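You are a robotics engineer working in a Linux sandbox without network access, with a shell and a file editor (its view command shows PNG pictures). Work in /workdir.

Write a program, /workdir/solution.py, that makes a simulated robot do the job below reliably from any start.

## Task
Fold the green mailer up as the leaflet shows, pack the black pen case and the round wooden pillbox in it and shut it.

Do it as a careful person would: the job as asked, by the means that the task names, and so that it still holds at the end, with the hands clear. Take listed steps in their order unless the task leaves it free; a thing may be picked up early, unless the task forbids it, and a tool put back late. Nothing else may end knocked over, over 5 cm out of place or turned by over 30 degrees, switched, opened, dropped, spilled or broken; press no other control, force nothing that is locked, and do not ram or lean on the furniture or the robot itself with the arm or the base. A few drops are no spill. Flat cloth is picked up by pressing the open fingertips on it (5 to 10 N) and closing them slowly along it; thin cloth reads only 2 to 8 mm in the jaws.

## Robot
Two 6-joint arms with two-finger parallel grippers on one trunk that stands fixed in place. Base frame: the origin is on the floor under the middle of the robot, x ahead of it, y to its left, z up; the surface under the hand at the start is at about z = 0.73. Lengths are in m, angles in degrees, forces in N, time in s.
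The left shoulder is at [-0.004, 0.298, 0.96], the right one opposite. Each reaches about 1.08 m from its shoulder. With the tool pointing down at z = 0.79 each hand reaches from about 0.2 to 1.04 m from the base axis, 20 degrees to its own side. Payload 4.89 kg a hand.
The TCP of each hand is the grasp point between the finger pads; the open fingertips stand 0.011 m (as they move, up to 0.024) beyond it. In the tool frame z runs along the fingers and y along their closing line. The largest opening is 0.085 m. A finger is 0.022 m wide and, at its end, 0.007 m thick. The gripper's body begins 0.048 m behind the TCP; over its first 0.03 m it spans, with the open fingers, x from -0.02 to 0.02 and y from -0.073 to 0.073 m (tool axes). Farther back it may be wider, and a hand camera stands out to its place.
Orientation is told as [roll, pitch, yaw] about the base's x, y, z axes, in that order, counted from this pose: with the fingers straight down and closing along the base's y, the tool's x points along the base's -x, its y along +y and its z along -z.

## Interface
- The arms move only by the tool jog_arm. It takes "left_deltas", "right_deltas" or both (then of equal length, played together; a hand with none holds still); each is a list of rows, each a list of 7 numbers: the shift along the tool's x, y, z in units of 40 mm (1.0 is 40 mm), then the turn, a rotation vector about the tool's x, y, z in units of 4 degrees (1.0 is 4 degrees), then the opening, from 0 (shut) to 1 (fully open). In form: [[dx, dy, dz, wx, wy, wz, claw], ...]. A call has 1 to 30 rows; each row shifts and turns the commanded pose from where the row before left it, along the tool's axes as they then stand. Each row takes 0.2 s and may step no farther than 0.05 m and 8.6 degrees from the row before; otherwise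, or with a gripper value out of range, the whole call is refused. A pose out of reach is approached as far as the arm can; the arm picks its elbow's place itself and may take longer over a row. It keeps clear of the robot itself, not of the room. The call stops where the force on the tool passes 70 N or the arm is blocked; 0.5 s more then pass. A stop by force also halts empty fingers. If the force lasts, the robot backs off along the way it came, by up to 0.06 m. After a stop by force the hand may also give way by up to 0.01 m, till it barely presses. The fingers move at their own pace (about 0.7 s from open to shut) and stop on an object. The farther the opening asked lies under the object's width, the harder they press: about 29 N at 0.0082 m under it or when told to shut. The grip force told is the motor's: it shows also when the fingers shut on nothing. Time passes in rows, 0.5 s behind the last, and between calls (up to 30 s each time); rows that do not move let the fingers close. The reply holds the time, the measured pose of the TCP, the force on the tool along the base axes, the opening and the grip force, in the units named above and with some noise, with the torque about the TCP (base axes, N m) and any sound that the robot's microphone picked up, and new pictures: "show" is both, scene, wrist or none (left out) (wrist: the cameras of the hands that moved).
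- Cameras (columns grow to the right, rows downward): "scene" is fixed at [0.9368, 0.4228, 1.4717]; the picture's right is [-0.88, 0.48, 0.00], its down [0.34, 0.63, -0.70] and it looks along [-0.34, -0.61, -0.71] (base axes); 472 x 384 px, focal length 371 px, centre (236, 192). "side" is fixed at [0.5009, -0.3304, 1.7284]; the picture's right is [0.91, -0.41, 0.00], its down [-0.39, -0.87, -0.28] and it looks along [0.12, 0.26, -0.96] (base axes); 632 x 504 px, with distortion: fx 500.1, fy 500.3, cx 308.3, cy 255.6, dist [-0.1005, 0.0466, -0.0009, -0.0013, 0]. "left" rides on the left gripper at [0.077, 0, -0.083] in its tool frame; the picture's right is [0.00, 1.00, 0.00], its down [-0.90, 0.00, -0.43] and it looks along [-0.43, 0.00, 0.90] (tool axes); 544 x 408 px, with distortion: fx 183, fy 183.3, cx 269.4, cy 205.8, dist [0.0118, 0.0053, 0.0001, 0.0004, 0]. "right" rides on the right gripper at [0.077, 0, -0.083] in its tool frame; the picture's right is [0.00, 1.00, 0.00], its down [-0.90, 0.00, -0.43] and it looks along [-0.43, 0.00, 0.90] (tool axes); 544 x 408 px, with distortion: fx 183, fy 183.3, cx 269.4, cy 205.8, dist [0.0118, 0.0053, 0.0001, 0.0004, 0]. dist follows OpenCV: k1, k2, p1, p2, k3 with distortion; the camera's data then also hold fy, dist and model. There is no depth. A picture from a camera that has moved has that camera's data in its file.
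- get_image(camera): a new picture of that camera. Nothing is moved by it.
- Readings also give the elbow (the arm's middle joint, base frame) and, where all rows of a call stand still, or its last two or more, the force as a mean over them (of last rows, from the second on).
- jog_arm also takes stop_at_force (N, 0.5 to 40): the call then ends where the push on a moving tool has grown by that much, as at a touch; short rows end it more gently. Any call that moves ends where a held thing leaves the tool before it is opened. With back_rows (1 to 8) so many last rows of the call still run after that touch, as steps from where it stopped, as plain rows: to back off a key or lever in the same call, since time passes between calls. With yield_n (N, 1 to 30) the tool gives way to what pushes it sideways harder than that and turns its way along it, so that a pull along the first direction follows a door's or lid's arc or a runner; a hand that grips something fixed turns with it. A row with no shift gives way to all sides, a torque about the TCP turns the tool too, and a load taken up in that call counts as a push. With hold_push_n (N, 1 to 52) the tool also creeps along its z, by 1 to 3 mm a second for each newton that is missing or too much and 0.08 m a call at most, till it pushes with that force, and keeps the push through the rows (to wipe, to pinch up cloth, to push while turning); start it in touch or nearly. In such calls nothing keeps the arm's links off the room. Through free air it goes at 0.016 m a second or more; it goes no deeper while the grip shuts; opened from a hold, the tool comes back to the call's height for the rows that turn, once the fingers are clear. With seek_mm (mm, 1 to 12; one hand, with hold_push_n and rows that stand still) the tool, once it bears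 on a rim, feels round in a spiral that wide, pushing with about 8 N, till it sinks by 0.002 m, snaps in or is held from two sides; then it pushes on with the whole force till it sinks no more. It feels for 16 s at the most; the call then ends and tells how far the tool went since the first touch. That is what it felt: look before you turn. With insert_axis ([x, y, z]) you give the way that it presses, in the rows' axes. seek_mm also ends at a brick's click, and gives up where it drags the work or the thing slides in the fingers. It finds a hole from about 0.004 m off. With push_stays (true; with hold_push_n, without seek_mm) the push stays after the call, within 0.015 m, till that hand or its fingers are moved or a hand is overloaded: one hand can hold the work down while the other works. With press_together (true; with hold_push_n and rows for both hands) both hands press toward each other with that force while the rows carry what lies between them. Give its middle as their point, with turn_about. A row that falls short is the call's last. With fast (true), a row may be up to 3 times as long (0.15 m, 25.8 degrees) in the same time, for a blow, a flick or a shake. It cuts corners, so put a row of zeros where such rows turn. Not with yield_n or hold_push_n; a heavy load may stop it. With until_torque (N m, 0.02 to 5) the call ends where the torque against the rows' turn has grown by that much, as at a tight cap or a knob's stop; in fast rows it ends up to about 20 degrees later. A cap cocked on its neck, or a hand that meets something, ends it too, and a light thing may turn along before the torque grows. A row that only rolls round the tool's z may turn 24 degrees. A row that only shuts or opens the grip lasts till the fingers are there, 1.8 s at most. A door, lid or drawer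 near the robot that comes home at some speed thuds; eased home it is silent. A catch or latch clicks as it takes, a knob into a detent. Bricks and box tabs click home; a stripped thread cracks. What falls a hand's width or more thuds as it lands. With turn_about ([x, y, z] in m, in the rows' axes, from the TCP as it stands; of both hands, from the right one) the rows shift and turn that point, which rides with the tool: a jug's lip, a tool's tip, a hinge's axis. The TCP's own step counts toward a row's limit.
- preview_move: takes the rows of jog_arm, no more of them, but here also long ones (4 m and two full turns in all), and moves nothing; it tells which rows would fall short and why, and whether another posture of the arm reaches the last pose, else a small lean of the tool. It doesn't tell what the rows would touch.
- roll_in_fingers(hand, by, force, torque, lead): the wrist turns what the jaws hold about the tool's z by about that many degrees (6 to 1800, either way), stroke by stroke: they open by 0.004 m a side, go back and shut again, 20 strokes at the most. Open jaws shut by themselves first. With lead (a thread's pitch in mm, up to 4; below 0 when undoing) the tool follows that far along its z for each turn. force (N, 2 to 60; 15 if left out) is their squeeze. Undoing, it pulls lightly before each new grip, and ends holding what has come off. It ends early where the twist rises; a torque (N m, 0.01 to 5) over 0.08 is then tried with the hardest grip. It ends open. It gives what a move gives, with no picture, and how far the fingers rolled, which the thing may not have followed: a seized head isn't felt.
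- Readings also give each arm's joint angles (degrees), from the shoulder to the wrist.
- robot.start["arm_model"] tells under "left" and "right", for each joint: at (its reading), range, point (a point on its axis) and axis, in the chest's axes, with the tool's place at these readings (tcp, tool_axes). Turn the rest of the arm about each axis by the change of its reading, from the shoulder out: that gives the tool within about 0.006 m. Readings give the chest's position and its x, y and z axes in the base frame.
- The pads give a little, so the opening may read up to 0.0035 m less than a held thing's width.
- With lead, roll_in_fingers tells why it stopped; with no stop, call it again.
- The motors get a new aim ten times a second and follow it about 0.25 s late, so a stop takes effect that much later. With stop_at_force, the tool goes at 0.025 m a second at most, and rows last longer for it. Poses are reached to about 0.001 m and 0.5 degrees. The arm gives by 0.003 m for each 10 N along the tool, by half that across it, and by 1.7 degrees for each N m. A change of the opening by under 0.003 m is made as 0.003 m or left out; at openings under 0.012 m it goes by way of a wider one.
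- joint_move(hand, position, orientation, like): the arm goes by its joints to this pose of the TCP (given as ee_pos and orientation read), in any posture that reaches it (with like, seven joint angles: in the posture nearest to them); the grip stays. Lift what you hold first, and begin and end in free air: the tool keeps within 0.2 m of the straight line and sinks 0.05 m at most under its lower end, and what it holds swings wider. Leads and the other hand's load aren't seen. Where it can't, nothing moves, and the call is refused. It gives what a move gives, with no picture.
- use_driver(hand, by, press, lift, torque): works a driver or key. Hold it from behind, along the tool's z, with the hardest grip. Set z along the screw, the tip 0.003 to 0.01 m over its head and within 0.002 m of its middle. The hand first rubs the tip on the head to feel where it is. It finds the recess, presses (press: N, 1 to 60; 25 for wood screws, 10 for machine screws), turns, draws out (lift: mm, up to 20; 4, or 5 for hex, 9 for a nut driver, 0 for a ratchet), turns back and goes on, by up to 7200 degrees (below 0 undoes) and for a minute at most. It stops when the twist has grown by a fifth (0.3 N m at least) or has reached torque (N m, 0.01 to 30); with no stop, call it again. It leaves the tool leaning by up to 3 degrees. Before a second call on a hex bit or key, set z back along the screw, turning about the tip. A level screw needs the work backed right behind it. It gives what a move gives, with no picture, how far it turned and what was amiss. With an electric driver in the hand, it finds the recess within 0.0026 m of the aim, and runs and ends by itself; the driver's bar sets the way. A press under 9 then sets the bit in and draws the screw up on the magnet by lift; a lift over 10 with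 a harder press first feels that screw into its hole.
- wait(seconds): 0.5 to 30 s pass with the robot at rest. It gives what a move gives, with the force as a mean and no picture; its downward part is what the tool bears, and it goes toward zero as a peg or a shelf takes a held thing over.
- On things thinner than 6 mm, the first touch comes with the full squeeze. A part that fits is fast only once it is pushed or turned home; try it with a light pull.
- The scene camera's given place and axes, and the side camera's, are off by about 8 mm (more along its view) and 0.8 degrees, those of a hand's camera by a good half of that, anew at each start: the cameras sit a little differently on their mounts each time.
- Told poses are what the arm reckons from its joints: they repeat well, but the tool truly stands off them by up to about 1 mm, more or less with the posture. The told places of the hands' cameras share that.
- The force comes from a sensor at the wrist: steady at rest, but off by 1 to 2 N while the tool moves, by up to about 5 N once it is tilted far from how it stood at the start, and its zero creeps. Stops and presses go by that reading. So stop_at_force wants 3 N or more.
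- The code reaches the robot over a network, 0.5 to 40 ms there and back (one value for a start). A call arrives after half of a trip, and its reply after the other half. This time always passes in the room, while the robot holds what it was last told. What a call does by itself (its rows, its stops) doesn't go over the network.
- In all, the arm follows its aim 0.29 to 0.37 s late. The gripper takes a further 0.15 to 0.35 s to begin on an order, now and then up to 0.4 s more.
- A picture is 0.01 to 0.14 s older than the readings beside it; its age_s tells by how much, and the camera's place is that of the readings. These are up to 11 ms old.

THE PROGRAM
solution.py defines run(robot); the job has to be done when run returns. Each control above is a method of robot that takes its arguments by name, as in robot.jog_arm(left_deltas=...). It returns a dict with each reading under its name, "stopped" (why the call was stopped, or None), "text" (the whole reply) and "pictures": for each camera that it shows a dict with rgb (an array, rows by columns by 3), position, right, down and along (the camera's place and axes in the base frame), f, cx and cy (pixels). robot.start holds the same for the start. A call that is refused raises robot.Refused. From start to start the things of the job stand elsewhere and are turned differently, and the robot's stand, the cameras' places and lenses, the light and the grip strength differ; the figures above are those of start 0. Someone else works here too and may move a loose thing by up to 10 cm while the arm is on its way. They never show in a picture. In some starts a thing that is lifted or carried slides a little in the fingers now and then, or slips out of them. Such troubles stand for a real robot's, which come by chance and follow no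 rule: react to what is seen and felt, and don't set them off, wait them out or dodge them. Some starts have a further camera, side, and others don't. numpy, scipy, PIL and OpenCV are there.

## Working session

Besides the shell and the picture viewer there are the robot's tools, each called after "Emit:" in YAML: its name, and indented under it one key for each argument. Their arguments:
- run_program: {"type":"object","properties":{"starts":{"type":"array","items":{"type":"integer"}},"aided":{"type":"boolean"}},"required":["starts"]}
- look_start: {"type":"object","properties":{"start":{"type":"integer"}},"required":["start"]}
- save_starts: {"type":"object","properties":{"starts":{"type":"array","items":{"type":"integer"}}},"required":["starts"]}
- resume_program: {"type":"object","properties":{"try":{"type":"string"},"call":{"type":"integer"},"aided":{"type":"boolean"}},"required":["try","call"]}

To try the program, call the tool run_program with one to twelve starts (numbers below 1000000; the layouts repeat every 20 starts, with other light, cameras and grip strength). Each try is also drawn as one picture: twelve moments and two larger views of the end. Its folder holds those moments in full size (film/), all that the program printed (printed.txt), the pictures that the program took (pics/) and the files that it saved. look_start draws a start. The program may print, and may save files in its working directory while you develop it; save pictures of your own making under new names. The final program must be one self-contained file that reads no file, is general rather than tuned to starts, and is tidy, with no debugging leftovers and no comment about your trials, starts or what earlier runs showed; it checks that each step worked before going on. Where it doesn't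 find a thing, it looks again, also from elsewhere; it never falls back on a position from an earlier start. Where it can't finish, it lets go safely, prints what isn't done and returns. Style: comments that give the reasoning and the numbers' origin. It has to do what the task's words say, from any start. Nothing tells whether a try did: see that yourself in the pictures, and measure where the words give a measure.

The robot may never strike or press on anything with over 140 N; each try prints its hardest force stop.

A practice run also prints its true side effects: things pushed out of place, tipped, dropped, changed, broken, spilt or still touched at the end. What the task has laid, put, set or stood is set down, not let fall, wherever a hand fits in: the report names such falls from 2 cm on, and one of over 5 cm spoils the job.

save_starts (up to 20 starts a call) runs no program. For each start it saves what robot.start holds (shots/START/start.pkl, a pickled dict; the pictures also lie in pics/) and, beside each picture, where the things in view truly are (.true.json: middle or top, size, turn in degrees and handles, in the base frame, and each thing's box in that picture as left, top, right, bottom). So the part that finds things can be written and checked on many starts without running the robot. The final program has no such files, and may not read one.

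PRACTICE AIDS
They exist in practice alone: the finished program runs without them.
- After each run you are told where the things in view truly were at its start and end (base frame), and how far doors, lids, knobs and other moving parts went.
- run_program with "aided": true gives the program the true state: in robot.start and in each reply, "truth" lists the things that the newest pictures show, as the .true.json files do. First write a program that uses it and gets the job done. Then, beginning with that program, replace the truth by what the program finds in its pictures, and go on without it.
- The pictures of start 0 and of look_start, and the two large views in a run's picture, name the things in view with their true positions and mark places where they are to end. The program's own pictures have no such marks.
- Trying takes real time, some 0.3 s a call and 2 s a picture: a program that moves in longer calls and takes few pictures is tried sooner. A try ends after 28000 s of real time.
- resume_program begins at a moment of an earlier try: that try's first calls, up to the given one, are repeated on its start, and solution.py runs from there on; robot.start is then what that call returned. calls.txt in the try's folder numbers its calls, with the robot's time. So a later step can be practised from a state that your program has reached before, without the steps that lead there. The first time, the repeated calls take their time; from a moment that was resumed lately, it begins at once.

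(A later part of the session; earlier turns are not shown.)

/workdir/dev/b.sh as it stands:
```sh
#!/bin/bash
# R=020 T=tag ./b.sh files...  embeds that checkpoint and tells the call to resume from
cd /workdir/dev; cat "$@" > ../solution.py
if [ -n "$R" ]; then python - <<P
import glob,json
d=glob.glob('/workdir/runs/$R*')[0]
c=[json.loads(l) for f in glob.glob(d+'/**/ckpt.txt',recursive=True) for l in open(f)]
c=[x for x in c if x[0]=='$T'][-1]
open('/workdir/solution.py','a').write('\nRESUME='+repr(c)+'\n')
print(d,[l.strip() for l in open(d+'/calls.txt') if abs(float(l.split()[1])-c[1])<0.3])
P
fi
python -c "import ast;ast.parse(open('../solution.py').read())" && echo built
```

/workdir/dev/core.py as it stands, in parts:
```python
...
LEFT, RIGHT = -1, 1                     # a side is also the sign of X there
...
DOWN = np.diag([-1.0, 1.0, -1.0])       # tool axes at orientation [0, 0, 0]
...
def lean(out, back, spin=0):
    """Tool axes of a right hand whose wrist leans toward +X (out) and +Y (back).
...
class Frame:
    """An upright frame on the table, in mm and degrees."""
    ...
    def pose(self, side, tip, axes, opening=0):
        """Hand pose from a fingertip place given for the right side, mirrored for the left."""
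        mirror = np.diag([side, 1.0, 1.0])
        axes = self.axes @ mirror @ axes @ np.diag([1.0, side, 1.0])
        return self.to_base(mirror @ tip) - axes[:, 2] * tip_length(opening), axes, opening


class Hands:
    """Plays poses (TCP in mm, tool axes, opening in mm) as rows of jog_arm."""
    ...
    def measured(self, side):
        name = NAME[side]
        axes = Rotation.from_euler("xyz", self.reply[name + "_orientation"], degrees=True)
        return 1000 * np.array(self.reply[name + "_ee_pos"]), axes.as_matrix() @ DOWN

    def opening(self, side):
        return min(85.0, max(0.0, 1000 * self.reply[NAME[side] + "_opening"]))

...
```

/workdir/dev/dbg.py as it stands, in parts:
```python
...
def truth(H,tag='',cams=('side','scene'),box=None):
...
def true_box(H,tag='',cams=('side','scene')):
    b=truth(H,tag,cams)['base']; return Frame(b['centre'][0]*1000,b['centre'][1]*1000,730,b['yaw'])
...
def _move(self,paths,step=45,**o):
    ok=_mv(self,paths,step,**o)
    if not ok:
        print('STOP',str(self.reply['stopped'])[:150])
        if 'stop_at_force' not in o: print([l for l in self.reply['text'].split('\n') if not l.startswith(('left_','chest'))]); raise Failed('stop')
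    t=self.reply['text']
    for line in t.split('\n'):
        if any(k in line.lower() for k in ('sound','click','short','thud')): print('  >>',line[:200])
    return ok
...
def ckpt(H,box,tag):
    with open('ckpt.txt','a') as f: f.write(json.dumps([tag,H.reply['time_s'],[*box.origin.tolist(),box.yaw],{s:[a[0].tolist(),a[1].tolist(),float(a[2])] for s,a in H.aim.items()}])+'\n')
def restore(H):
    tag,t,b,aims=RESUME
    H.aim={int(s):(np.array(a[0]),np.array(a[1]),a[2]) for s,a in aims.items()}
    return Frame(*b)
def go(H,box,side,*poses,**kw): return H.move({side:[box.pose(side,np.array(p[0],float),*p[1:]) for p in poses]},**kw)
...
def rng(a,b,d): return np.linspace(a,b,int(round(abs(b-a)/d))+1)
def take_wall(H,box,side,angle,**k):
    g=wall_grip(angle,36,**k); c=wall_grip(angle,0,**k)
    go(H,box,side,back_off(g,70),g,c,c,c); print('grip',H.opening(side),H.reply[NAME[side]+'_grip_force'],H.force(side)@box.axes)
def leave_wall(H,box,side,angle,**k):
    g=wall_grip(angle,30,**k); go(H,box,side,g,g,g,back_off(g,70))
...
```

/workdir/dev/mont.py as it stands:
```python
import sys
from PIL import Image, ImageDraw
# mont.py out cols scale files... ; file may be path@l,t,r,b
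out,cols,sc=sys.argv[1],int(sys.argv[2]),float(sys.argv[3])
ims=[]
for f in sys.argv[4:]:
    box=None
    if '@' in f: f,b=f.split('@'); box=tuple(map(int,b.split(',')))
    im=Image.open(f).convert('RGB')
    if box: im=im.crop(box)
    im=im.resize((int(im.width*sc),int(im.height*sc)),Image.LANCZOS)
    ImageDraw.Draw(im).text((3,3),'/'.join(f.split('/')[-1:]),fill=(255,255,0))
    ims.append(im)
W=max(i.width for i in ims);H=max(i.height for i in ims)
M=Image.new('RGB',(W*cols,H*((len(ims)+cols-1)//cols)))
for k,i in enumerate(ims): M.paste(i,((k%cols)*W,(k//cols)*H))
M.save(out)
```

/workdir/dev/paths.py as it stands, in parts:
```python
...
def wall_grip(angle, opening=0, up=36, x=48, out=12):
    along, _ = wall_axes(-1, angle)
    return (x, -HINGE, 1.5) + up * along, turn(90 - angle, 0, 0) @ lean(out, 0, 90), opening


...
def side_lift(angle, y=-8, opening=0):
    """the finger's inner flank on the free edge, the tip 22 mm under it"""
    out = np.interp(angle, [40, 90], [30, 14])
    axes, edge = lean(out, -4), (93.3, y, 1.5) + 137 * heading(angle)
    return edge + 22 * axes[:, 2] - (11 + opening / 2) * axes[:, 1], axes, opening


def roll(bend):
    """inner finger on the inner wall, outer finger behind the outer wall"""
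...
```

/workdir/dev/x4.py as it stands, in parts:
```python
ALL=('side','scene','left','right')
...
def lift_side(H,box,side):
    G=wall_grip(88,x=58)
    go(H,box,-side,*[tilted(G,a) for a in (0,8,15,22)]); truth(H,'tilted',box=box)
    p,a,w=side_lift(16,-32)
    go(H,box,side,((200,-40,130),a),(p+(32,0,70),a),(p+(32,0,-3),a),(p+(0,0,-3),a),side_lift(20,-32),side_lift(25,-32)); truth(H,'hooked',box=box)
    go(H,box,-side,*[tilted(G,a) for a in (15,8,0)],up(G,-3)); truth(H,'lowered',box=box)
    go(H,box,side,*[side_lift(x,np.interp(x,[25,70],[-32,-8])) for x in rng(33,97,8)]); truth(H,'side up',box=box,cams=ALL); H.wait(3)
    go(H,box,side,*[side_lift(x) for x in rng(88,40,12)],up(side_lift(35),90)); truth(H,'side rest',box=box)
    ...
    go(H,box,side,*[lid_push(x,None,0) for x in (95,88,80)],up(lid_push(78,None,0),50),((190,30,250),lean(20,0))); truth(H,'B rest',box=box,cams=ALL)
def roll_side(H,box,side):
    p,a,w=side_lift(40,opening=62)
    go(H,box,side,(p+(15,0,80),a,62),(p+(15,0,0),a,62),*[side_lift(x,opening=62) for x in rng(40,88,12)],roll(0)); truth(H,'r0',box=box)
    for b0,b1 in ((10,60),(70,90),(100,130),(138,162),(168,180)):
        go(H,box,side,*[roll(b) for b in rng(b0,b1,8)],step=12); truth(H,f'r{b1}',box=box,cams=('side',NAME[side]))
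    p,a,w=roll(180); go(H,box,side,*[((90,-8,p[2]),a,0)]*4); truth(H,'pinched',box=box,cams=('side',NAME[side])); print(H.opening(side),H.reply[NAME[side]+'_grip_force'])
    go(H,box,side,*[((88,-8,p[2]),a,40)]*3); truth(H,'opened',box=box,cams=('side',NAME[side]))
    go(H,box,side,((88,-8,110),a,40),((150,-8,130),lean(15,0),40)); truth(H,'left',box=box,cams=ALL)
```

Emit:
resume_program:
  try: "runs/024_start17"
  call: 150
  aided: true

```text
start 17: the program ran to its end; ended at 203 s after 14 calls; force stops 0; side effects: order box front is still touched; picture: runs/025_start17/film.png
truly, at the start (base frame, m): green mailer middle [0.522, -0.023, 0.731], turned -88.0 degrees; black pen case middle [0.785, -0.282, 0.739], turned 151.0 degrees; green mailer inside top [0.526, -0.023, 0.733], turned -88.0 degrees; round wooden pillbox middle [0.658, -0.239, 0.74], turned 148.0 degrees; green mailer left outer wall middle [0.519, 0.103, 0.731], turned to -0.0 degrees (shut 90.0, open 0.0); green mailer left back ear middle [0.606, 0.095, 0.731], turned to 0.0 degrees (shut 90.0, open 0.0); green mailer left wall top middle [0.518, 0.139, 0.731], turned to 0.0 degrees (shut 90.0, open 0.0); green mailer back wall middle [0.611, -0.02, 0.731], turned to -0.0 degrees (shut 90.0, open 0.0); green mailer left inner wall middle [0.517, 0.174, 0.731], turned to 0.0 degrees (shut 90.0, open 0.0); green mailer left front ear middle [0.431, 0.09, 0.731], turned to -0.0 degrees (shut 90.0, open 0.0); green mailer left lid wing middle [0.696, 0.088, 0.731], turned to 0.0 degrees (shut 90.0, open 0.0); green mailer front wall middle [0.433, -0.025, 0.731], turned to -0.0 degrees (shut 90.0, open 0.0); green mailer lid middle [0.698, -0.018, 0.731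], turned to -0.0 degrees (shut 90.0, open 0.0); green mailer right back ear middle [0.613, -0.135, 0.731], turned to 0.0 degrees (shut 90.0, open 0.0); green mailer right outer wall middle [0.525, -0.149, 0.731], turned to -0.0 degrees (shut 90.0, open 0.0); green mailer right inner wall middle [0.527, -0.22, 0.731], turned to 0.0 degrees (shut 90.0, open 0.0)
truly, at the end (base frame, m): green mailer middle [0.573, 0.031, 0.732], turned -89.0 degrees; black pen case middle [0.785, -0.282, 0.739], turned 151.0 degrees; green mailer inside top [0.577, 0.031, 0.733], turned -89.0 degrees; round wooden pillbox middle [0.658, -0.239, 0.74], turned 148.0 degrees; green mailer left inner wall middle [0.571, 0.118, 0.767], turned to 109.4 degrees (shut 90.0, open 0.0); green mailer left outer wall middle [0.571, 0.125, 0.764], turned to 89.9 degrees (shut 90.0, open 0.0); green mailer left front ear middle [0.539, 0.121, 0.764], turned to 89.5 degrees (shut 90.0, open 0.0); green mailer left wall top middle [0.571, 0.121, 0.798], turned to 69.4 degrees (shut 90.0, open 0.0); green mailer left back ear middle [0.605, 0.122, 0.764], turned to 89.5 degrees (shut 90.0, open 0.0); green mailer right front ear middle [0.542, -0.058, 0.764], turned to 93.4 degrees (shut 90.0, open 0.0); green mailer front wall middle [0.515, 0.03, 0.764], turned to 87.9 degrees (shut 90.0, open 0.0); green mailer right back ear middle [0.609, -0.06, 0.764], turned to 86.2 degrees (shut 90.0, open 0.0); green mailer right outer wall middle [0.575, -0.095, 0.732], turned to 0.6 degrees (shut 90.0, open 0.0); green mailer back wall middle [0.632, 0.032, 0.764], turned to 85.7 degrees (shut 90.0, open 0.0); green mailer left lid wing middle [0.635, 0.138, 0.851], turned to 0.1 degrees (shut 90.0, open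 0.0); green mailer right wall top middle [0.576, -0.131, 0.732], turned to 1.1 degrees (shut 90.0, open 0.0)
truly, parts that move: green mailer left outer wall turns from 90 (shut) to 0 (open) degrees: -0 at the start, -0 to 90.4 on the way, 89.9 at the end; green mailer left back ear turns from 90 (shut) to 0 (open) degrees: 0 at the start, 0 to 90.9 on the way, 89.5 at the end; green mailer left wall top turns from 90 (shut) to 0 (open) degrees: 0 at the start, 0 to 98.8 on the way, 69.4 at the end; green mailer back wall turns from 90 (shut) to 0 (open) degrees: -0 at the start, -0 to 86 on the way, 85.7 at the end; green mailer left inner wall turns from 90 (shut) to 0 (open) degrees: 0 at the start, 0 to 111.9 on the way, 109.4 at the end; green mailer left front ear turns from 90 (shut) to 0 (open) degrees: -0 at the start, -0 to 93.2 on the way, 89.5 at the end; green mailer left lid wing turns from 90 (shut) to 0 (open) degrees: 0 at the start, 0 to 0.1 on the way, 0.1 at the end; green mailer front wall turns from 90 (shut) to 0 (open) degrees: -0 at the start, -0 to 88.9 on the way, 87.9 at the end
[centred o=18.9] t=193 ([0.573, 0.033, 0.731], -89.0, 0) B=86 F=88 beL=90 beR=86 feL=90 feR=93 inL=83 outL=90 topL=83 topR=1 FL [-3.5 -0.3  6.9] FR [-3.5 -1.   6.5]
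[lift o=17.2] t=194 ([0.573, 0.032, 0.733], -89.0, 1) B=86 F=89 beL=90 beR=86 feL=90 feR=93 inL=90 outL=90 topL=79 topR=1 FL [-3.6  1.2 -1.9] FR [ 0.5 -0.2  6.4]
[rot+ o=15.5] t=197 ([0.573, 0.032, 0.732], -89.0, 0) B=86 F=88 beL=89 beR=86 feL=89 feR=93 inL=101 outL=89 topL=72 topR=1 FL [0.2 2.1 7.3] FR [ 0.6 -1.2  7.5]
[deep o=13.7] t=199 ([0.574, 0.029, 0.732], -89.0, 0) B=86 F=88 beL=90 beR=86 feL=90 feR=93 inL=112 outL=90 topL=68 topR=1 FL [-14.5   3.3   9.1] FR [ 8.4 -1.3  6.6]
[deep rot o=10.1] t=201 ([0.573, 0.03, 0.732], -89.0, 0) B=86 F=88 beL=90 beR=86 feL=90 feR=93 inL=112 outL=90 topL=68 topR=1 FL [-2.3  1.   2.9] FR [ 3.8 -2.5  8.1]
[deep lift o=10.1] t=202 ([0.573, 0.031, 0.732], -89.0, 0) B=86 F=88 beL=90 beR=86 feL=90 feR=93 inL=112 outL=90 topL=68 topR=1 FL [-2.9  1.7 -7.2] FR [ 2.  -1.7  6.5]
[open o=39.7] t=203 ([0.573, 0.031, 0.732], -89.0, 0) B=86 F=88 beL=90 beR=86 feL=90 feR=93 inL=109 outL=90 topL=69 topR=1 FL [-1.1 -0.5 -0.6] FR [ 1.1 -0.6  6.9]
```

```bash
cd /workdir/dev; cat > m.py <<'E'
def main(H):
    box=restore(H); side=LEFT
    def T(t,c=('side',)): truth(H,t+f' o={H.opening(side):.1f}',box=box,cams=c)
    def P(x,z,out,w): return ((x,-8,z),lean(out,-4),w)
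    H.aim[LEFT]=box.pose(LEFT,np.array((86,-8,14.)),lean(0,-4),40)
    go(H,box,side,P(86,85,0,40),P(86,85,0,0),P(86,85,0,0)); T('above',ALL)
    for z in (70,67,64,61,58):
        go(H,box,side,P(86,z,0,0),step=3); T(f'z{z}')
    print(H.reply['text'],H.reply.keys())
    go(H,box,side,P(86,85,0,0)); T('off')
    go(H,box,side,((0,-10,110),lean(30,-4,-70),85)); T('look',ALL)
E
R=023 T=righted ./b.sh core.py paths.py dbg.py x4.py m.py; tail -2 ../runs/025_start17/calls.txt
```

```text
/workdir/runs/023_start17 ['129 175.5 s jog_arm', '130 175.5 s get_image', '131 175.5 s get_image', '132 175.5 s get_image', '133 175.5 s get_image']
built
163 203.2 s jog_arm
164 203.2 s get_image
```

```bash
cd /workdir/dev; sed -i "s/    go(H,box,side,((0,-10,110),lean(30,-4,-70),85)); T('look',ALL)/    go(H,box,side,P(140,120,10,0)); T('look',ALL)/" m.py; R=023 T=righted ./b.sh core.py paths.py dbg.py x4.py m.py
```

```text
/workdir/runs/023_start17 ['129 175.5 s jog_arm', '130 175.5 s get_image', '131 175.5 s get_image', '132 175.5 s get_image', '133 175.5 s get_image']
built
```

Emit:
resume_program:
  try: "runs/025_start17"
  call: 163
  aided: true

```text
start 17: the program ran to its end; ended at 212 s after 22 calls; force stops 0; side effects: order box front is still touched; picture: runs/026_start17/film.png
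truly, at the start (base frame, m): green mailer middle [0.522, -0.023, 0.731], turned -88.0 degrees; black pen case middle [0.785, -0.282, 0.739], turned 151.0 degrees; green mailer inside top [0.526, -0.023, 0.733], turned -88.0 degrees; round wooden pillbox middle [0.658, -0.239, 0.74], turned 148.0 degrees; green mailer left outer wall middle [0.519, 0.103, 0.731], turned to -0.0 degrees (shut 90.0, open 0.0); green mailer left back ear middle [0.606, 0.095, 0.731], turned to 0.0 degrees (shut 90.0, open 0.0); green mailer left wall top middle [0.518, 0.139, 0.731], turned to 0.0 degrees (shut 90.0, open 0.0); green mailer back wall middle [0.611, -0.02, 0.731], turned to -0.0 degrees (shut 90.0, open 0.0); green mailer left inner wall middle [0.517, 0.174, 0.731], turned to 0.0 degrees (shut 90.0, open 0.0); green mailer left front ear middle [0.431, 0.09, 0.731], turned to -0.0 degrees (shut 90.0, open 0.0); green mailer left lid wing middle [0.696, 0.088, 0.731], turned to 0.0 degrees (shut 90.0, open 0.0); green mailer front wall middle [0.433, -0.025, 0.731], turned to -0.0 degrees (shut 90.0, open 0.0); green mailer lid middle [0.698, -0.018, 0.731], turned to -0.0 degrees (shut 90.0, open 0.0); green mailer right back ear middle [0.613, -0.135, 0.731], turned to 0.0 degrees (shut 90.0, open 0.0); green mailer right outer wall middle [0.525, -0.149, 0.731], turned to -0.0 degrees (shut 90.0, open 0.0); green mailer right inner wall middle [0.527, -0.22, 0.731], turned to 0.0 degrees (shut 90.0, open 0.0)
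truly, at the end (base frame, m): green mailer middle [0.573, 0.032, 0.732], turned -89.0 degrees; black pen case middle [0.785, -0.282, 0.739], turned 151.0 degrees; green mailer inside top [0.577, 0.032, 0.733], turned -89.0 degrees; round wooden pillbox middle [0.658, -0.239, 0.74], turned 148.0 degrees; green mailer right front ear middle [0.542, -0.057, 0.764], turned to 93.4 degrees (shut 90.0, open 0.0); green mailer front wall middle [0.515, 0.031, 0.764], turned to 87.8 degrees (shut 90.0, open 0.0); green mailer left lid wing middle [0.635, 0.139, 0.851], turned to 0.1 degrees (shut 90.0, open 0.0); green mailer left wall top middle [0.571, 0.122, 0.798], turned to 69.5 degrees (shut 90.0, open 0.0); green mailer right back ear middle [0.609, -0.059, 0.764], turned to 86.2 degrees (shut 90.0, open 0.0); green mailer right outer wall middle [0.575, -0.094, 0.732], turned to 0.6 degrees (shut 90.0, open 0.0); green mailer left outer wall middle [0.571, 0.125, 0.764], turned to 89.9 degrees (shut 90.0, open 0.0); green mailer left inner wall middle [0.571, 0.118, 0.767], turned to 109.1 degrees (shut 90.0, open 0.0); green mailer left front ear middle [0.539, 0.121, 0.764], turned to 89.5 degrees (shut 90.0, open 0.0); green mailer right wall top middle [0.576, -0.13, 0.732], turned to 1.1 degrees (shut 90.0, open 0.0); green mailer back wall middle [0.632, 0.033, 0.764], turned to 85.7 degrees (shut 90.0, open 0.0); green mailer right lid wing middle [0.639, -0.073, 0.851], turned to 0.0 degrees (shut 90.0, open 0.0)
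truly, parts that move: green mailer left outer wall turns from 90 (shut) to 0 (open) degrees: -0 at the start, -0 to 90.4 on the way, 89.9 at the end; green mailer left back ear turns from 90 (shut) to 0 (open) degrees: 0 at the start, 0 to 0 on the way, 0 at the end; green mailer left wall top turns from 90 (shut) to 0 (open) degrees: 0 at the start, 0 to 85.8 on the way, 69.5 at the end; green mailer back wall turns from 90 (shut) to 0 (open) degrees: -0 at the start, -0 to 86 on the way, 85.7 at the end; green mailer left inner wall turns from 90 (shut) to 0 (open) degrees: 0 at the start, 0 to 111.9 on the way, 109.1 at the end; green mailer left front ear turns from 90 (shut) to 0 (open) degrees: -0 at the start, -0 to 90 on the way, 89.5 at the end; green mailer left lid wing turns from 90 (shut) to 0 (open) degrees: 0 at the start, 0 to 0.1 on the way, 0.1 at the end; green mailer front wall turns from 90 (shut) to 0 (open) degrees: -0 at the start, -0 to 88.9 on the way, 87.8 at the end
[above o=0.0] t=205 ([0.573, 0.031, 0.732], -89.0, 0) B=86 F=88 beR=86 feL=90 feR=93 inL=109 lid=1 outL=90 topL=69 topR=1 FL [-0.1  0.5 -0.9] FR [ 0.9 -0.6  6.8]
[z70 o=0.0] t=206 ([0.573, 0.032, 0.731], -89.0, 0) B=86 F=88 beR=86 feL=90 feR=93 inL=109 lid=1 outL=90 topL=69 topR=1 FL [-0.4 -0.3  0.9] FR [ 0.9 -0.5  7. ]
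[z67 o=0.0] t=207 ([0.573, 0.032, 0.731], -89.0, 0) B=86 F=88 beR=86 feL=90 feR=93 inL=109 lid=1 outL=90 topL=70 topR=1 FL [-0.9 -1.8  9.2] FR [ 0.3 -0.2  6.1]
[z64 o=0.0] t=208 ([0.573, 0.032, 0.731], -89.0, 0) B=86 F=88 beR=86 feL=90 feR=93 inL=109 lid=1 outL=90 topL=70 topR=1 FL [-1.6 -2.1 12.9] FR [ 0.9 -0.1  6. ]
[z61 o=0.0] t=209 ([0.573, 0.032, 0.731], -89.0, 0) B=86 F=88 beR=86 feL=90 feR=93 inL=109 lid=1 outL=90 topL=70 topR=1 FL [-2.4 -4.1 20. ] FR [ 0.6 -0.1  6.6]
[z58 o=0.0] t=210 ([0.573, 0.032, 0.731], -89.0, 0) B=86 F=88 beR=86 feL=90 feR=93 inL=109 lid=1 outL=90 topL=70 topR=1 FL [-2.9 -5.4 27.3] FR [ 0.7 -0.1  5.8]
time_s: 210.1
left_ee_pos: [0.5628, 0.1177, 0.8235]
left_orientation: [0.0, -3.7, 1.0]
left_wrist_force: [-5.4, 2.8, 27.3]
left_ft_torque: [0.1, 0.37, -0.02]
left_opening: 0.0
left_grip_force: 24.3
left_joint angles: [18.3, 26.1, 0.0, 110.1, 139.6, 91.2, 19.3]
left_elbow: [0.2351, 0.3548, 1.3421]
right_ee_pos: [0.5161, -0.0325, 0.7906]
right_orientation: [-2.4, -11.8, 91.5]
right_wrist_force: [-0.1, -0.7, 5.8]
right_ft_torque: [-0.14, -0.11, -0.02]
right_opening: 0.0027
right_grip_force: 25.1
right_joint angles: [23.2, 29.7, 0.0, 113.5, 149.7, 79.9, -67.5]
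right_elbow: [0.251, -0.3309, 1.329]
left joints allow a turn about the tool's z of: [190.0, -150.0]
chest position: [-0.0007, -0.0001, 0.96]
chest axes: [[1.0, 0.0, 0.0007], [0.0, 1.0, 0.0001], [-0.0007, -0.0001, 1.0]] dict_keys(['stopped', 'text', 'time_s', 'left_ee_pos', 'left_orientation', 'left_wrist_force', 'left_ft_torque', 'left_opening', 'left_grip_force', 'left_joint angles', 'left_elbow', 'right_ee_pos', 'right_orientation', 'right_wrist_force', 'right_ft_torque', 'right_opening', 'right_grip_force', 'right_joint angles', 'right_elbow', "left joints allow a turn about the tool's z of", 'chest position', 'chest axes', 'truth', 'pictures'])
[off o=0.0] t=211 ([0.573, 0.032, 0.732], -89.0, 0) B=86 F=88 beR=86 feL=90 feR=93 inL=109 lid=1 outL=90 topL=70 topR=1 FL [-0.6  0.5 -0.8] FR [ 1.7 -1.3  7.1]
[look o=0.0] t=212 ([0.573, 0.032, 0.732], -89.0, 0) B=86 F=88 beR=86 feL=90 feR=93 inL=109 outL=90 topL=70 topR=1 FL [-0.7 -0.4 -0.6] FR [-0.5  0.1  5.3]
```

```bash
cd /workdir/runs/026_start17; ls pics | grep png | tr '\n' ' '; python ../../dev/mont.py /tmp/m.png 2 1.6 $(ls pics/*right.png | tail -1) $(ls pics/*left.png | tail -1) $(ls pics/*side.png | tail -1 | sed 's/$/@100,100,500,430/') $(ls pics/*scene.png | tail -1); python ../../dev/mont.py /tmp/m2.png 2 8 ../019_start17/pics/067_side.png@190,270,290,350 $(ls pics/*side.png | tail -1 | sed 's/$/@210,210,310,290/')
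```

```text
197_side.png 198_scene.png 199_left.png 200_right.png 202_side.png 204_side.png 206_side.png 208_side.png 210_side.png 212_side.png 214_side.png 215_scene.png 216_left.png 217_right.png 
```

View /tmp/m.png

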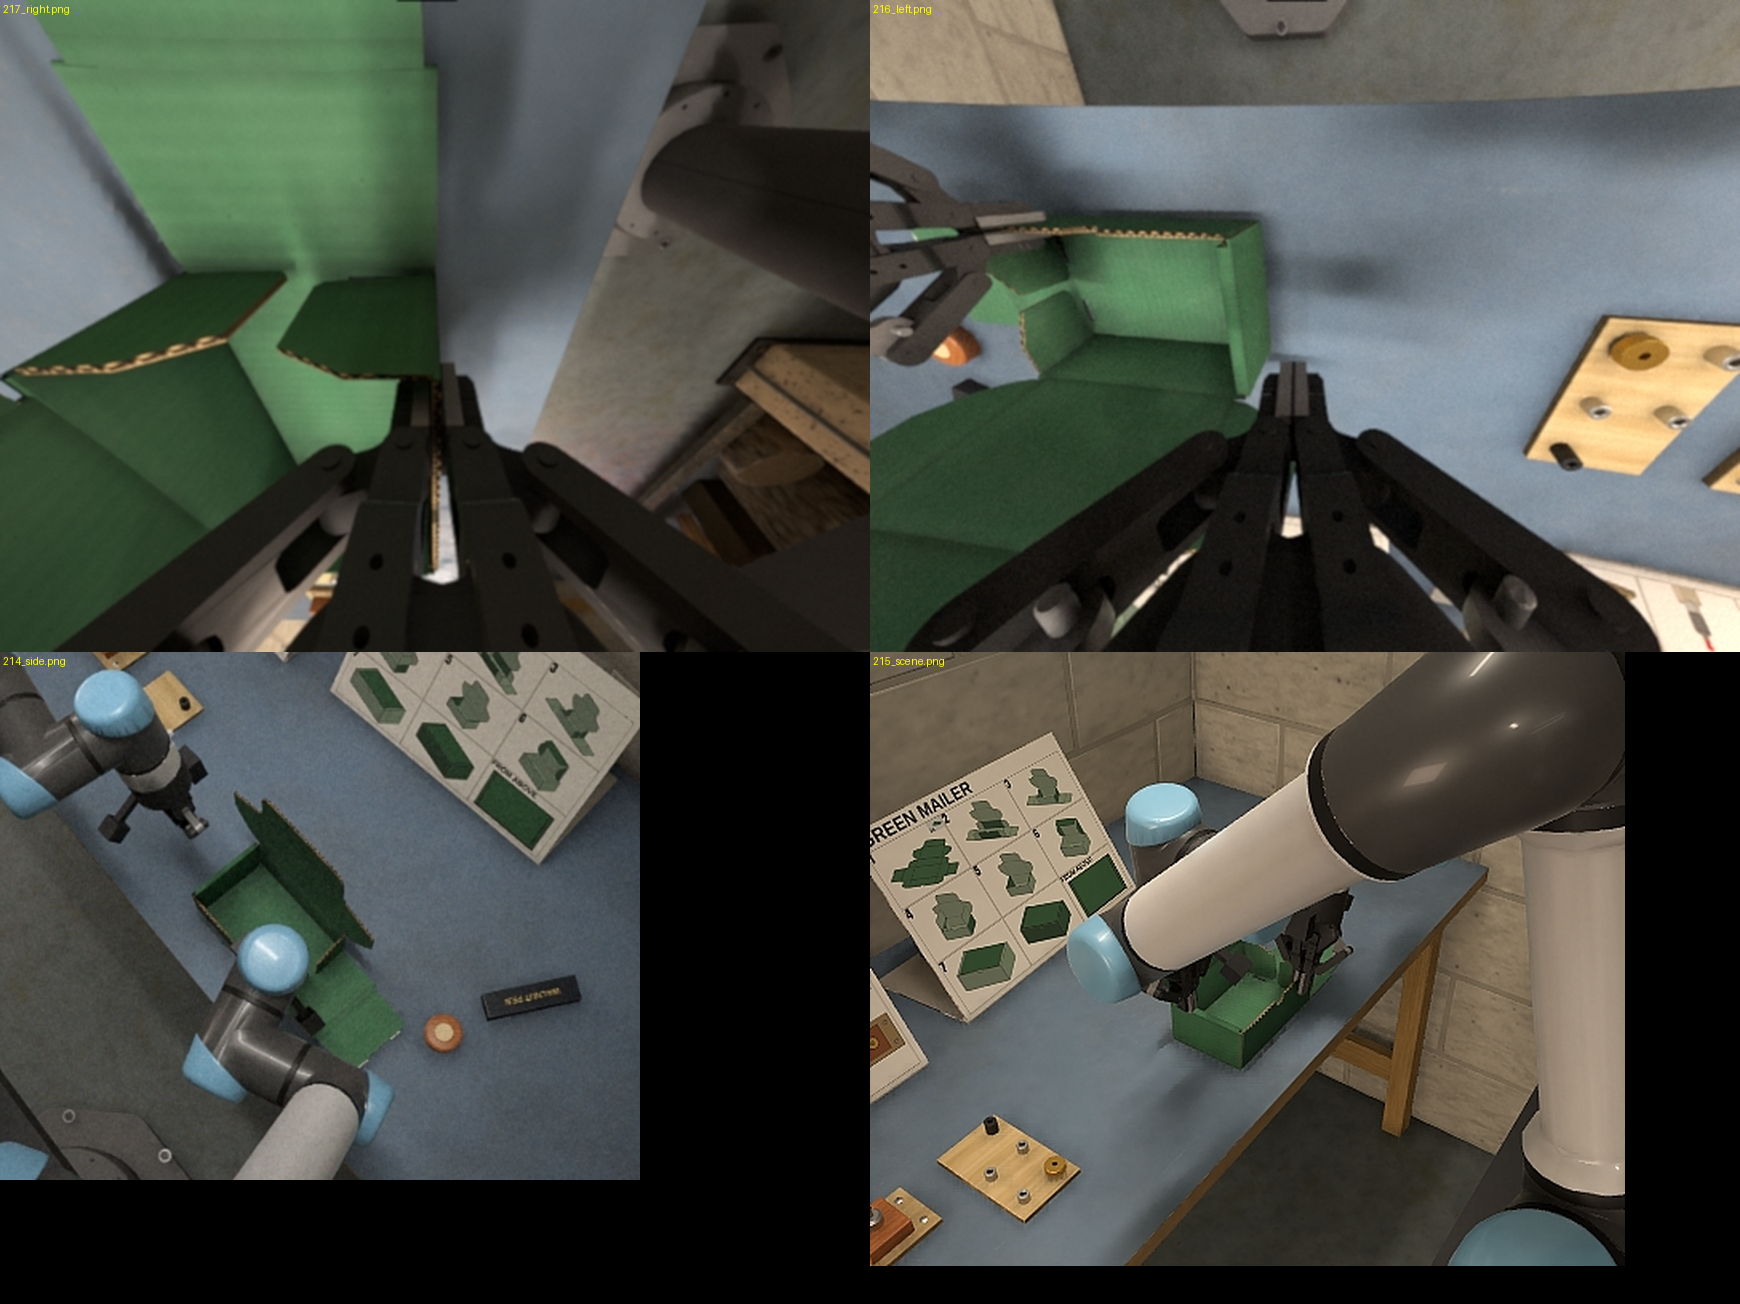

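```bash
cd /workdir/dev; python - <<'E'
s=open('dbg.py').read()
s=s.replace("        if any(k in line.lower() for k in ('sound','click','short','thud')): print('  >>',line[:200])","        if not line.startswith(('left','right','chest','time_s')): print('  >>',line[:200])")
open('dbg.py','w').write(s)
E
cat > m.py <<'E'
def main(H):
    box=restore(H); side=LEFT; box=Frame(573,31.5,730,box.yaw)
    def T(t,c=('side',)): truth(H,t+f' o={H.opening(side):.1f}',box=box,cams=c)
    def P(x,z,out,w): return ((x,-8,z),lean(out,-4),w)
    H.aim[LEFT]=(*H.measured(LEFT),40)
    go(H,box,side,P(90,26,0,40),*[P(90,26,0,0)]*4); T('pinch')
    for z in (22,18,14,10,6):
        go(H,box,side,P(90,z,0,0),step=3); T(f'z{z}')
    for w in (8,10,12,15,30):
        go(H,box,side,P(90,6,0,w),P(90,6,0,w)); T(f'w{w}')
E
R=023 T=righted ./b.sh core.py paths.py dbg.py x4.py m.py; python mont.py /tmp/m.png 1 1 blank_mean.png; python -c "
from PIL import Image; print(Image.open('blank_mean.png').size)"
```

```text
/workdir/runs/023_start17 ['129 175.5 s jog_arm', '130 175.5 s get_image', '131 175.5 s get_image', '132 175.5 s get_image', '133 175.5 s get_image']
built
(1000, 900)
```

Emit:
resume_program:
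  try: "runs/025_start17"
  call: 163
  aided: true

```text
start 17: the program ran to its end; ended at 219 s after 22 calls; force stops 0; side effects: order box front is still touched; picture: runs/027_start17/film.png
truly, at the start (base frame, m): green mailer middle [0.522, -0.023, 0.731], turned -88.0 degrees; black pen case middle [0.785, -0.282, 0.739], turned 151.0 degrees; green mailer inside top [0.526, -0.023, 0.733], turned -88.0 degrees; round wooden pillbox middle [0.658, -0.239, 0.74], turned 148.0 degrees; green mailer left outer wall middle [0.519, 0.103, 0.731], turned to -0.0 degrees (shut 90.0, open 0.0); green mailer left back ear middle [0.606, 0.095, 0.731], turned to 0.0 degrees (shut 90.0, open 0.0); green mailer left wall top middle [0.518, 0.139, 0.731], turned to 0.0 degrees (shut 90.0, open 0.0); green mailer back wall middle [0.611, -0.02, 0.731], turned to -0.0 degrees (shut 90.0, open 0.0); green mailer left inner wall middle [0.517, 0.174, 0.731], turned to 0.0 degrees (shut 90.0, open 0.0); green mailer left front ear middle [0.431, 0.09, 0.731], turned to -0.0 degrees (shut 90.0, open 0.0); green mailer left lid wing middle [0.696, 0.088, 0.731], turned to 0.0 degrees (shut 90.0, open 0.0); green mailer front wall middle [0.433, -0.025, 0.731], turned to -0.0 degrees (shut 90.0, open 0.0); green mailer lid middle [0.698, -0.018, 0.731], turned to -0.0 degrees (shut 90.0, open 0.0); green mailer right back ear middle [0.613, -0.135, 0.731], turned to 0.0 degrees (shut 90.0, open 0.0); green mailer right outer wall middle [0.525, -0.149, 0.731], turned to -0.0 degrees (shut 90.0, open 0.0); green mailer right inner wall middle [0.527, -0.22, 0.731], turned to 0.0 degrees (shut 90.0, open 0.0)
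truly, at the end (base frame, m): green mailer middle [0.573, 0.032, 0.732], turned -89.0 degrees; black pen case middle [0.785, -0.282, 0.739], turned 151.0 degrees; green mailer inside top [0.577, 0.032, 0.733], turned -89.0 degrees; round wooden pillbox middle [0.658, -0.239, 0.74], turned 148.0 degrees; green mailer left outer wall middle [0.571, 0.125, 0.764], turned to 89.6 degrees (shut 90.0, open 0.0); green mailer left inner wall middle [0.571, 0.118, 0.765], turned to 97.1 degrees (shut 90.0, open 0.0); green mailer left front ear middle [0.539, 0.121, 0.764], turned to 89.5 degrees (shut 90.0, open 0.0); green mailer left wall top middle [0.571, 0.122, 0.797], turned to 82.2 degrees (shut 90.0, open 0.0); green mailer right front ear middle [0.542, -0.057, 0.764], turned to 93.4 degrees (shut 90.0, open 0.0); green mailer front wall middle [0.515, 0.031, 0.764], turned to 87.9 degrees (shut 90.0, open 0.0); green mailer right back ear middle [0.607, -0.059, 0.764], turned to 86.1 degrees (shut 90.0, open 0.0); green mailer right outer wall middle [0.575, -0.094, 0.732], turned to 0.6 degrees (shut 90.0, open 0.0); green mailer back wall middle [0.631, 0.033, 0.764], turned to 87.8 degrees (shut 90.0, open 0.0); green mailer left lid wing middle [0.631, 0.139, 0.852], turned to 0.1 degrees (shut 90.0, open 0.0); green mailer right wall top middle [0.576, -0.13, 0.732], turned to 1.1 degrees (shut 90.0, open 0.0); green mailer right lid wing middle [0.635, -0.073, 0.852], turned to 0.0 degrees (shut 90.0, open 0.0)
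truly, parts that move: green mailer left outer wall turns from 90 (shut) to 0 (open) degrees: -0 at the start, -0 to 90.3 on the way, 89.6 at the end; green mailer left back ear turns from 90 (shut) to 0 (open) degrees: 0 at the start, 0 to 0 on the way, 0 at the end; green mailer left wall top turns from 90 (shut) to 0 (open) degrees: 0 at the start, 0 to 82.2 on the way, 82.2 at the end; green mailer back wall turns from 90 (shut) to 0 (open) degrees: -0 at the start, -0 to 87.8 on the way, 87.8 at the end; green mailer left inner wall turns from 90 (shut) to 0 (open) degrees: 0 at the start, 0 to 109.4 on the way, 97.1 at the end; green mailer left front ear turns from 90 (shut) to 0 (open) degrees: -0 at the start, -0 to 89.8 on the way, 89.5 at the end; green mailer left lid wing turns from 90 (shut) to 0 (open) degrees: 0 at the start, 0 to 0.1 on the way, 0.1 at the end; green mailer front wall turns from 90 (shut) to 0 (open) degrees: -0 at the start, -0 to 87.9 on the way, 87.9 at the end
[pinch o=9.2] t=205 ([0.573, 0.032, 0.732], -89.0, 0) B=86 F=88 beR=86 feL=90 feR=93 inL=108 lid=1 outL=90 topL=72 topR=1 FL [-2.1  0.5 -0.7] FR [ 0.9 -1.   7. ]
[z22 o=9.2] t=206 ([0.573, 0.032, 0.731], -89.0, 0) B=86 F=88 beR=86 feL=90 feR=93 inL=108 lid=1 outL=90 topL=72 topR=1 FL [-1.6 -1.2  4. ] FR [ 0.6 -0.7  6.7]
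[z18 o=9.2] t=207 ([0.573, 0.032, 0.731], -89.0, 0) B=86 F=88 beR=86 feL=90 feR=93 inL=108 lid=1 outL=90 topL=72 topR=1 FL [-3.  -3.8 15.3] FR [ 0.4 -0.   6.5]
[z14 o=9.2] t=208 ([0.573, 0.032, 0.731], -89.0, 0) B=86 F=88 beR=86 feL=90 feR=93 inL=108 lid=1 outL=90 topL=72 topR=1 FL [-4.2 -5.9 24.5] FR [0.  0.6 5.8]
  >> heard: click, click
[z10 o=9.7] t=209 ([0.573, 0.032, 0.731], -89.0, 0) B=86 F=88 beR=86 feL=90 feR=93 inL=100 lid=1 outL=90 topL=81 topR=1 FL [-4.9 -7.9 32.6] FR [0.1 0.7 5.8]
[z6 o=9.2] t=210 ([0.573, 0.032, 0.731], -89.0, 0) B=86 F=88 beR=86 feL=90 feR=93 inL=99 lid=1 outL=90 topL=82 topR=1 FL [-5.  -7.5 33.6] FR [0.2 0.5 5.3]
[w8 o=9.2] t=213 ([0.573, 0.032, 0.732], -89.0, 0) B=88 F=88 beR=86 feL=90 feR=93 inL=98 outL=90 topL=82 topR=1 FL [-1.3  0.2 -0.9] FR [-0.1 -0.4  6.3]
[w10 o=10.5] t=215 ([0.573, 0.032, 0.732], -89.0, 0) B=88 F=88 beR=86 feL=90 feR=93 inL=97 outL=90 topL=82 topR=1 FL [-0.  -0.1 -0.9] FR [-0.  -0.5  6.3]
[w12 o=10.5] t=216 ([0.573, 0.032, 0.732], -89.0, 0) B=88 F=88 beR=86 feL=90 feR=93 inL=97 outL=90 topL=82 topR=1 FL [-0.  -0.1 -1.1] FR [-0.7 -0.7  6.6]
[w15 o=14.5] t=217 ([0.573, 0.032, 0.732], -89.0, 0) B=88 F=88 beR=86 feL=90 feR=93 inL=97 outL=90 topL=82 topR=1 FL [-0.8 -0.1 -0.6] FR [-0.1 -0.7  6.9]
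[w30 o=30.4] t=219 ([0.573, 0.032, 0.732], -89.0, 0) B=88 F=88 beR=86 feL=90 feR=93 inL=97 outL=90 topL=82 topR=1 FL [-0.8  0.5 -1.2] FR [-0.2 -0.6  5.9]
```

View /tmp/m.png

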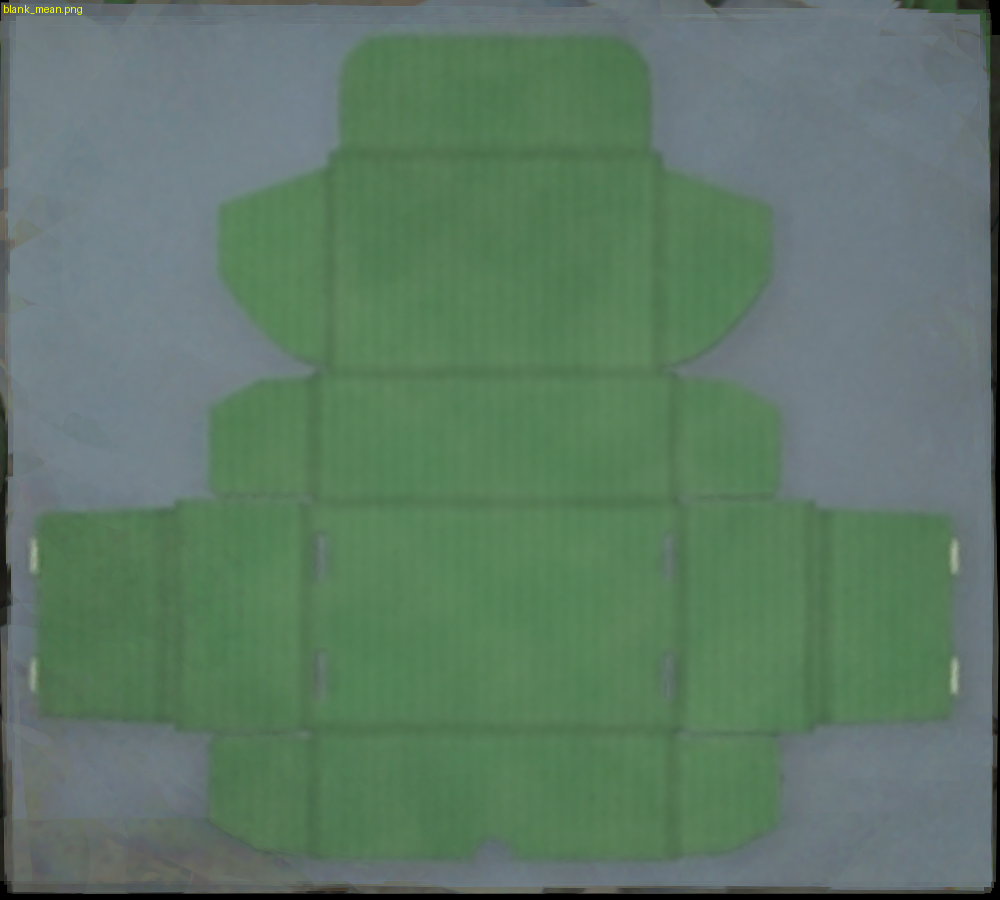

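```bash
cd /workdir/dev
python - <<'E'
s=open('x4.py').read()
a=s.index('def roll_side')
s=s[:a]+'''def roll_side(H,box,side):
    def T(t,c=('side',)): truth(H,t+f' o={H.opening(side):.1f}',box=box,cams=c)
    def P(x,z,out,w): return ((x,-8,z),lean(out,-4),w)
    p,a,w=side_lift(40,opening=62)
    go(H,box,side,(p+(15,0,80),a,62),(p+(15,0,0),a,62),*[side_lift(x,opening=62) for x in rng(40,88,12)],roll(0))
    go(H,box,side,*[roll(b) for b in rng(10,150,10)],step=12); T('r150')
    for k in range(4):
        go(H,box,side,P(84,20,-4,40),P(89,13,-10,40),*[P(90,13,-10,0)]*3); T('deep')
        go(H,box,side,*[P(90,14+i,-10+3*i,0) for i in range(1,5)],P(90,18,0,0),P(90,18,0,0)); T('rot')
        if H.opening(side)<11.5: break
    go(H,box,side,P(90,-1,0,0),step=3); T('down')
    go(H,box,side,P(90,9,0,0),*[P(90,9,0,30)]*3,P(90,85,0,30),P(90,85,0,0),P(90,85,0,0),P(90,72,0,0)); T('free')
    go(H,box,side,P(90,52,0,0),step=3); T('strip')
    go(H,box,side,P(90,90,0,0),((150,-8,130),lean(15,0),0)); T('left',ALL)
'''
open('x4.py','w').write(s)
E
cat > m.py <<'E'
def main(H):
    box=restore(H)
    roll_side(H,box,LEFT); ckpt(H,box,'rolled')
    go(H,box,LEFT,((130,-50,130),lean(12,-2,90)))
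    box=true_box(H)
    take_wall(H,box,LEFT,88,x=58); go(H,box,RIGHT,wall_grip(88,x=58)); leave_wall(H,box,RIGHT,88,x=58)
    lift_side(H,box,RIGHT); ckpt(H,box,'lifted2')
    roll_side(H,box,RIGHT); ckpt(H,box,'rolled2')
E
R=023 T=righted ./b.sh core.py paths.py dbg.py x4.py m.py
```

```text
/workdir/runs/023_start17 ['129 175.5 s jog_arm', '130 175.5 s get_image', '131 175.5 s get_image', '132 175.5 s get_image', '133 175.5 s get_image']
built
```

Emit:
resume_program:
  try: "runs/023_start17"
  call: 129
  aided: true

```text
start 17: the program ran to its end; ended at 242 s after 61 calls; force stops 0; side effects: order box front is still touched; picture: runs/028_start17/film.png
truly, at the start (base frame, m): green mailer middle [0.522, -0.023, 0.731], turned -88.0 degrees; black pen case middle [0.785, -0.282, 0.739], turned 151.0 degrees; green mailer inside top [0.526, -0.023, 0.733], turned -88.0 degrees; round wooden pillbox middle [0.658, -0.239, 0.74], turned 148.0 degrees; green mailer left outer wall middle [0.519, 0.103, 0.731], turned to -0.0 degrees (shut 90.0, open 0.0); green mailer left back ear middle [0.606, 0.095, 0.731], turned to 0.0 degrees (shut 90.0, open 0.0); green mailer left wall top middle [0.518, 0.139, 0.731], turned to 0.0 degrees (shut 90.0, open 0.0); green mailer back wall middle [0.611, -0.02, 0.731], turned to -0.0 degrees (shut 90.0, open 0.0); green mailer left inner wall middle [0.517, 0.174, 0.731], turned to 0.0 degrees (shut 90.0, open 0.0); green mailer left front ear middle [0.431, 0.09, 0.731], turned to -0.0 degrees (shut 90.0, open 0.0); green mailer left lid wing middle [0.696, 0.088, 0.731], turned to 0.0 degrees (shut 90.0, open 0.0); green mailer front wall middle [0.433, -0.025, 0.731], turned to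 -0.0 degrees (shut 90.0, open 0.0); green mailer lid middle [0.698, -0.018, 0.731], turned to -0.0 degrees (shut 90.0, open 0.0); green mailer right back ear middle [0.613, -0.135, 0.731], turned to 0.0 degrees (shut 90.0, open 0.0); green mailer right outer wall middle [0.525, -0.149, 0.731], turned to -0.0 degrees (shut 90.0, open 0.0); green mailer right inner wall middle [0.527, -0.22, 0.731], turned to 0.0 degrees (shut 90.0, open 0.0)
truly, at the end (base frame, m): green mailer middle [0.573, 0.032, 0.732], turned -89.0 degrees; black pen case middle [0.785, -0.282, 0.739], turned 151.0 degrees; green mailer inside top [0.577, 0.033, 0.734], turned -89.0 degrees; round wooden pillbox middle [0.658, -0.239, 0.74], turned 148.0 degrees; green mailer left wall top middle [0.571, 0.123, 0.797], turned to 93.0 degrees (shut 90.0, open 0.0); green mailer left inner wall middle [0.572, 0.119, 0.765], turned to 86.4 degrees (shut 90.0, open 0.0); green mailer front wall middle [0.516, 0.032, 0.764], turned to 88.6 degrees (shut 90.0, open 0.0); green mailer left outer wall middle [0.572, 0.126, 0.765], turned to 89.6 degrees (shut 90.0, open 0.0); green mailer right lid wing middle [0.631, -0.073, 0.853], turned to 0.0 degrees (shut 90.0, open 0.0); green mailer left back ear middle [0.603, 0.123, 0.764], turned to 89.5 degrees (shut 90.0, open 0.0); green mailer right wall top middle [0.574, -0.058, 0.797], turned to 93.1 degrees (shut 90.0, open 0.0); green mailer right outer wall middle [0.574, -0.061, 0.765], turned to 89.6 degrees (shut 90.0, open 0.0); green mailer back wall middle [0.63, 0.033, 0.765], turned to 89.2 degrees (shut 90.0, open 0.0); green mailer right inner wall middle [0.574, -0.054, 0.765], turned to 86.3 degrees (shut 90.0, open 0.0); green mailer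 left lid wing middle [0.628, 0.139, 0.853], turned to 0.1 degrees (shut 90.0, open 0.0); green mailer right front ear middle [0.542, -0.058, 0.764], turned to 89.5 degrees (shut 90.0, open 0.0)
truly, parts that move: green mailer left outer wall turns from 90 (shut) to 0 (open) degrees: -0 at the start, -0 to 90.4 on the way, 89.6 at the end; green mailer left back ear turns from 90 (shut) to 0 (open) degrees: 0 at the start, 0 to 90 on the way, 89.5 at the end; green mailer left wall top turns from 90 (shut) to 0 (open) degrees: 0 at the start, 0 to 98.5 on the way, 93 at the end; green mailer back wall turns from 90 (shut) to 0 (open) degrees: -0 at the start, -0 to 89.2 on the way, 89.2 at the end; green mailer left inner wall turns from 90 (shut) to 0 (open) degrees: 0 at the start, 0 to 111.8 on the way, 86.4 at the end; green mailer left front ear turns from 90 (shut) to 0 (open) degrees: -0 at the start, -0 to 93.2 on the way, 89.5 at the end; green mailer left lid wing turns from 90 (shut) to 0 (open) degrees: 0 at the start, 0 to 0.1 on the way, 0.1 at the end; green mailer front wall turns from 90 (shut) to 0 (open) degrees: -0 at the start, -0 to 89.1 on the way, 88.6 at the end
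pL=82 FL [-0.9  0.1 -0.1] FR [-0.7  0.   5.8]
[strip o=0.0] t=196 ([0.573, 0.033, 0.731], -89.0, 0) B=88 F=88 beL=90 beR=86 feL=90 feR=93 inL=86 lid=1 outL=90 topL=94 FL [ 0.2 -8.8 36.1] FR [-1.2  1.4  5.1]
[left o=0.0] t=198 ([0.573, 0.033, 0.732], -89.0, 0) B=88 F=88 beR=86 feL=90 feR=93 inL=86 outL=90 topL=93 topR=1 FL [-0.2  0.1  0. ] FR [ 0.2 -0.5  7. ]
[] t=201 ([0.573, 0.033, 0.732], -89.0, 0) B=88 F=88 beR=86 feL=90 feR=93 inL=86 outL=90 topL=93 topR=1 FL [ 0.2  0.8 -0.3] FR [-0.3  1.5  6.3]
grip 2.7 25.1 [-0.  -0.2 -0.8]
[tilted] t=208 ([0.578, 0.033, 0.753], -89.0, 21) B=88 F=89 beR=86 feL=90 feR=93 inL=86 lid=1 outL=90 topL=93 topR=1 FL [-0.  -0.1 -1.6] FR [-0.9 -0.1 -0.2]
[hooked] t=212 ([0.577, 0.034, 0.753], -89.0, 21) B=88 F=89 feL=90 feR=93 inL=86 inR=8 outL=90 outR=9 topL=93 topR=8 FL [-2.3 -1.  -1.7] FR [ 2.8  0.2 -0.6]
[lowered] t=214 ([0.574, 0.033, 0.733], -88.0, 1) B=88 F=89 feL=90 feR=93 inL=86 inR=9 outL=90 outR=17 topL=93 topR=10 FL [-0.4  0.8  5.5] FR [ 0.8 -1.  -1. ]
[side up] t=216 ([0.574, 0.033, 0.733], -89.0, 1) F=89 beL=90 beR=90 feL=90 feR=93 inL=86 inR=10 outL=90 outR=90 topL=93 topR=12 FL [-1.4 -0.4  6.6] FR [ 2.  -0.6 -0.7]
[side rest] t=222 ([0.573, 0.032, 0.733], -89.0, 1) B=88 F=89 beL=90 feR=93 inL=86 inR=1 outL=90 topL=93 topR=1 FL [-1.6 -0.6  7.5] FR [-0.9 -1.1 -1.3]
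[r150 o=31.5] t=228 ([0.573, 0.033, 0.732], -89.0, 0) B=88 F=88 beL=90 feR=93 inL=86 inR=46 outL=90 outR=90 topL=93 topR=99 FL [-1.4 -0.2  6.6] FR [-1.9 -1.   2.5]
[deep o=15.1] t=230 ([0.574, 0.034, 0.731], -89.0, 0) B=88 F=88 beL=90 feR=90 inL=86 inR=112 outL=90 outR=90 topL=93 topR=68 FL [-4.8 -0.4  5.8] FR [ 9.6 -0.4 10. ]
[rot o=9.2] t=232 ([0.573, 0.033, 0.732], -89.0, 0) B=88 F=88 beL=90 feR=90 inL=86 inR=112 outL=90 outR=90 topL=93 topR=68 FL [-3.8 -1.3  6.4] FR [ 0.2  0.7 -2.3]
  >> heard: click, click
[down o=9.2] t=234 ([0.573, 0.033, 0.731], -89.0, 0) B=88 F=88 beL=90 feR=90 inL=86 inR=99 outL=90 outR=90 topL=93 topR=81 FL [-3.1  1.4  4.5] FR [ 7.1 -8.  34.1]
[free o=0.0] t=238 ([0.573, 0.033, 0.732], -89.0, 1) B=89 F=89 beL=90 feR=90 inL=86 inR=98 outL=90 outR=90 topL=93 topR=81 FL [-0.9 -0.4  6.3] FR [-0.2 -0.5  0.5]
[strip o=0.0] t=240 ([0.573, 0.033, 0.731], -89.0, 0) B=89 F=88 beL=90 feR=90 inL=86 inR=86 outL=90 outR=90 topL=93 topR=94 FL [-0.9  1.7  4.6] FR [ 0.7 -6.2 36. ]
[left o=0.0] t=242 ([0.573, 0.032, 0.732], -89.0, 1) B=89 F=89 beL=90 feR=90 inL=86 inR=86 outL=90 outR=90 topL=93 topR=93 FL [-3.  -0.5  6.7] FR [-0.9 -0.2 -0.5]
```

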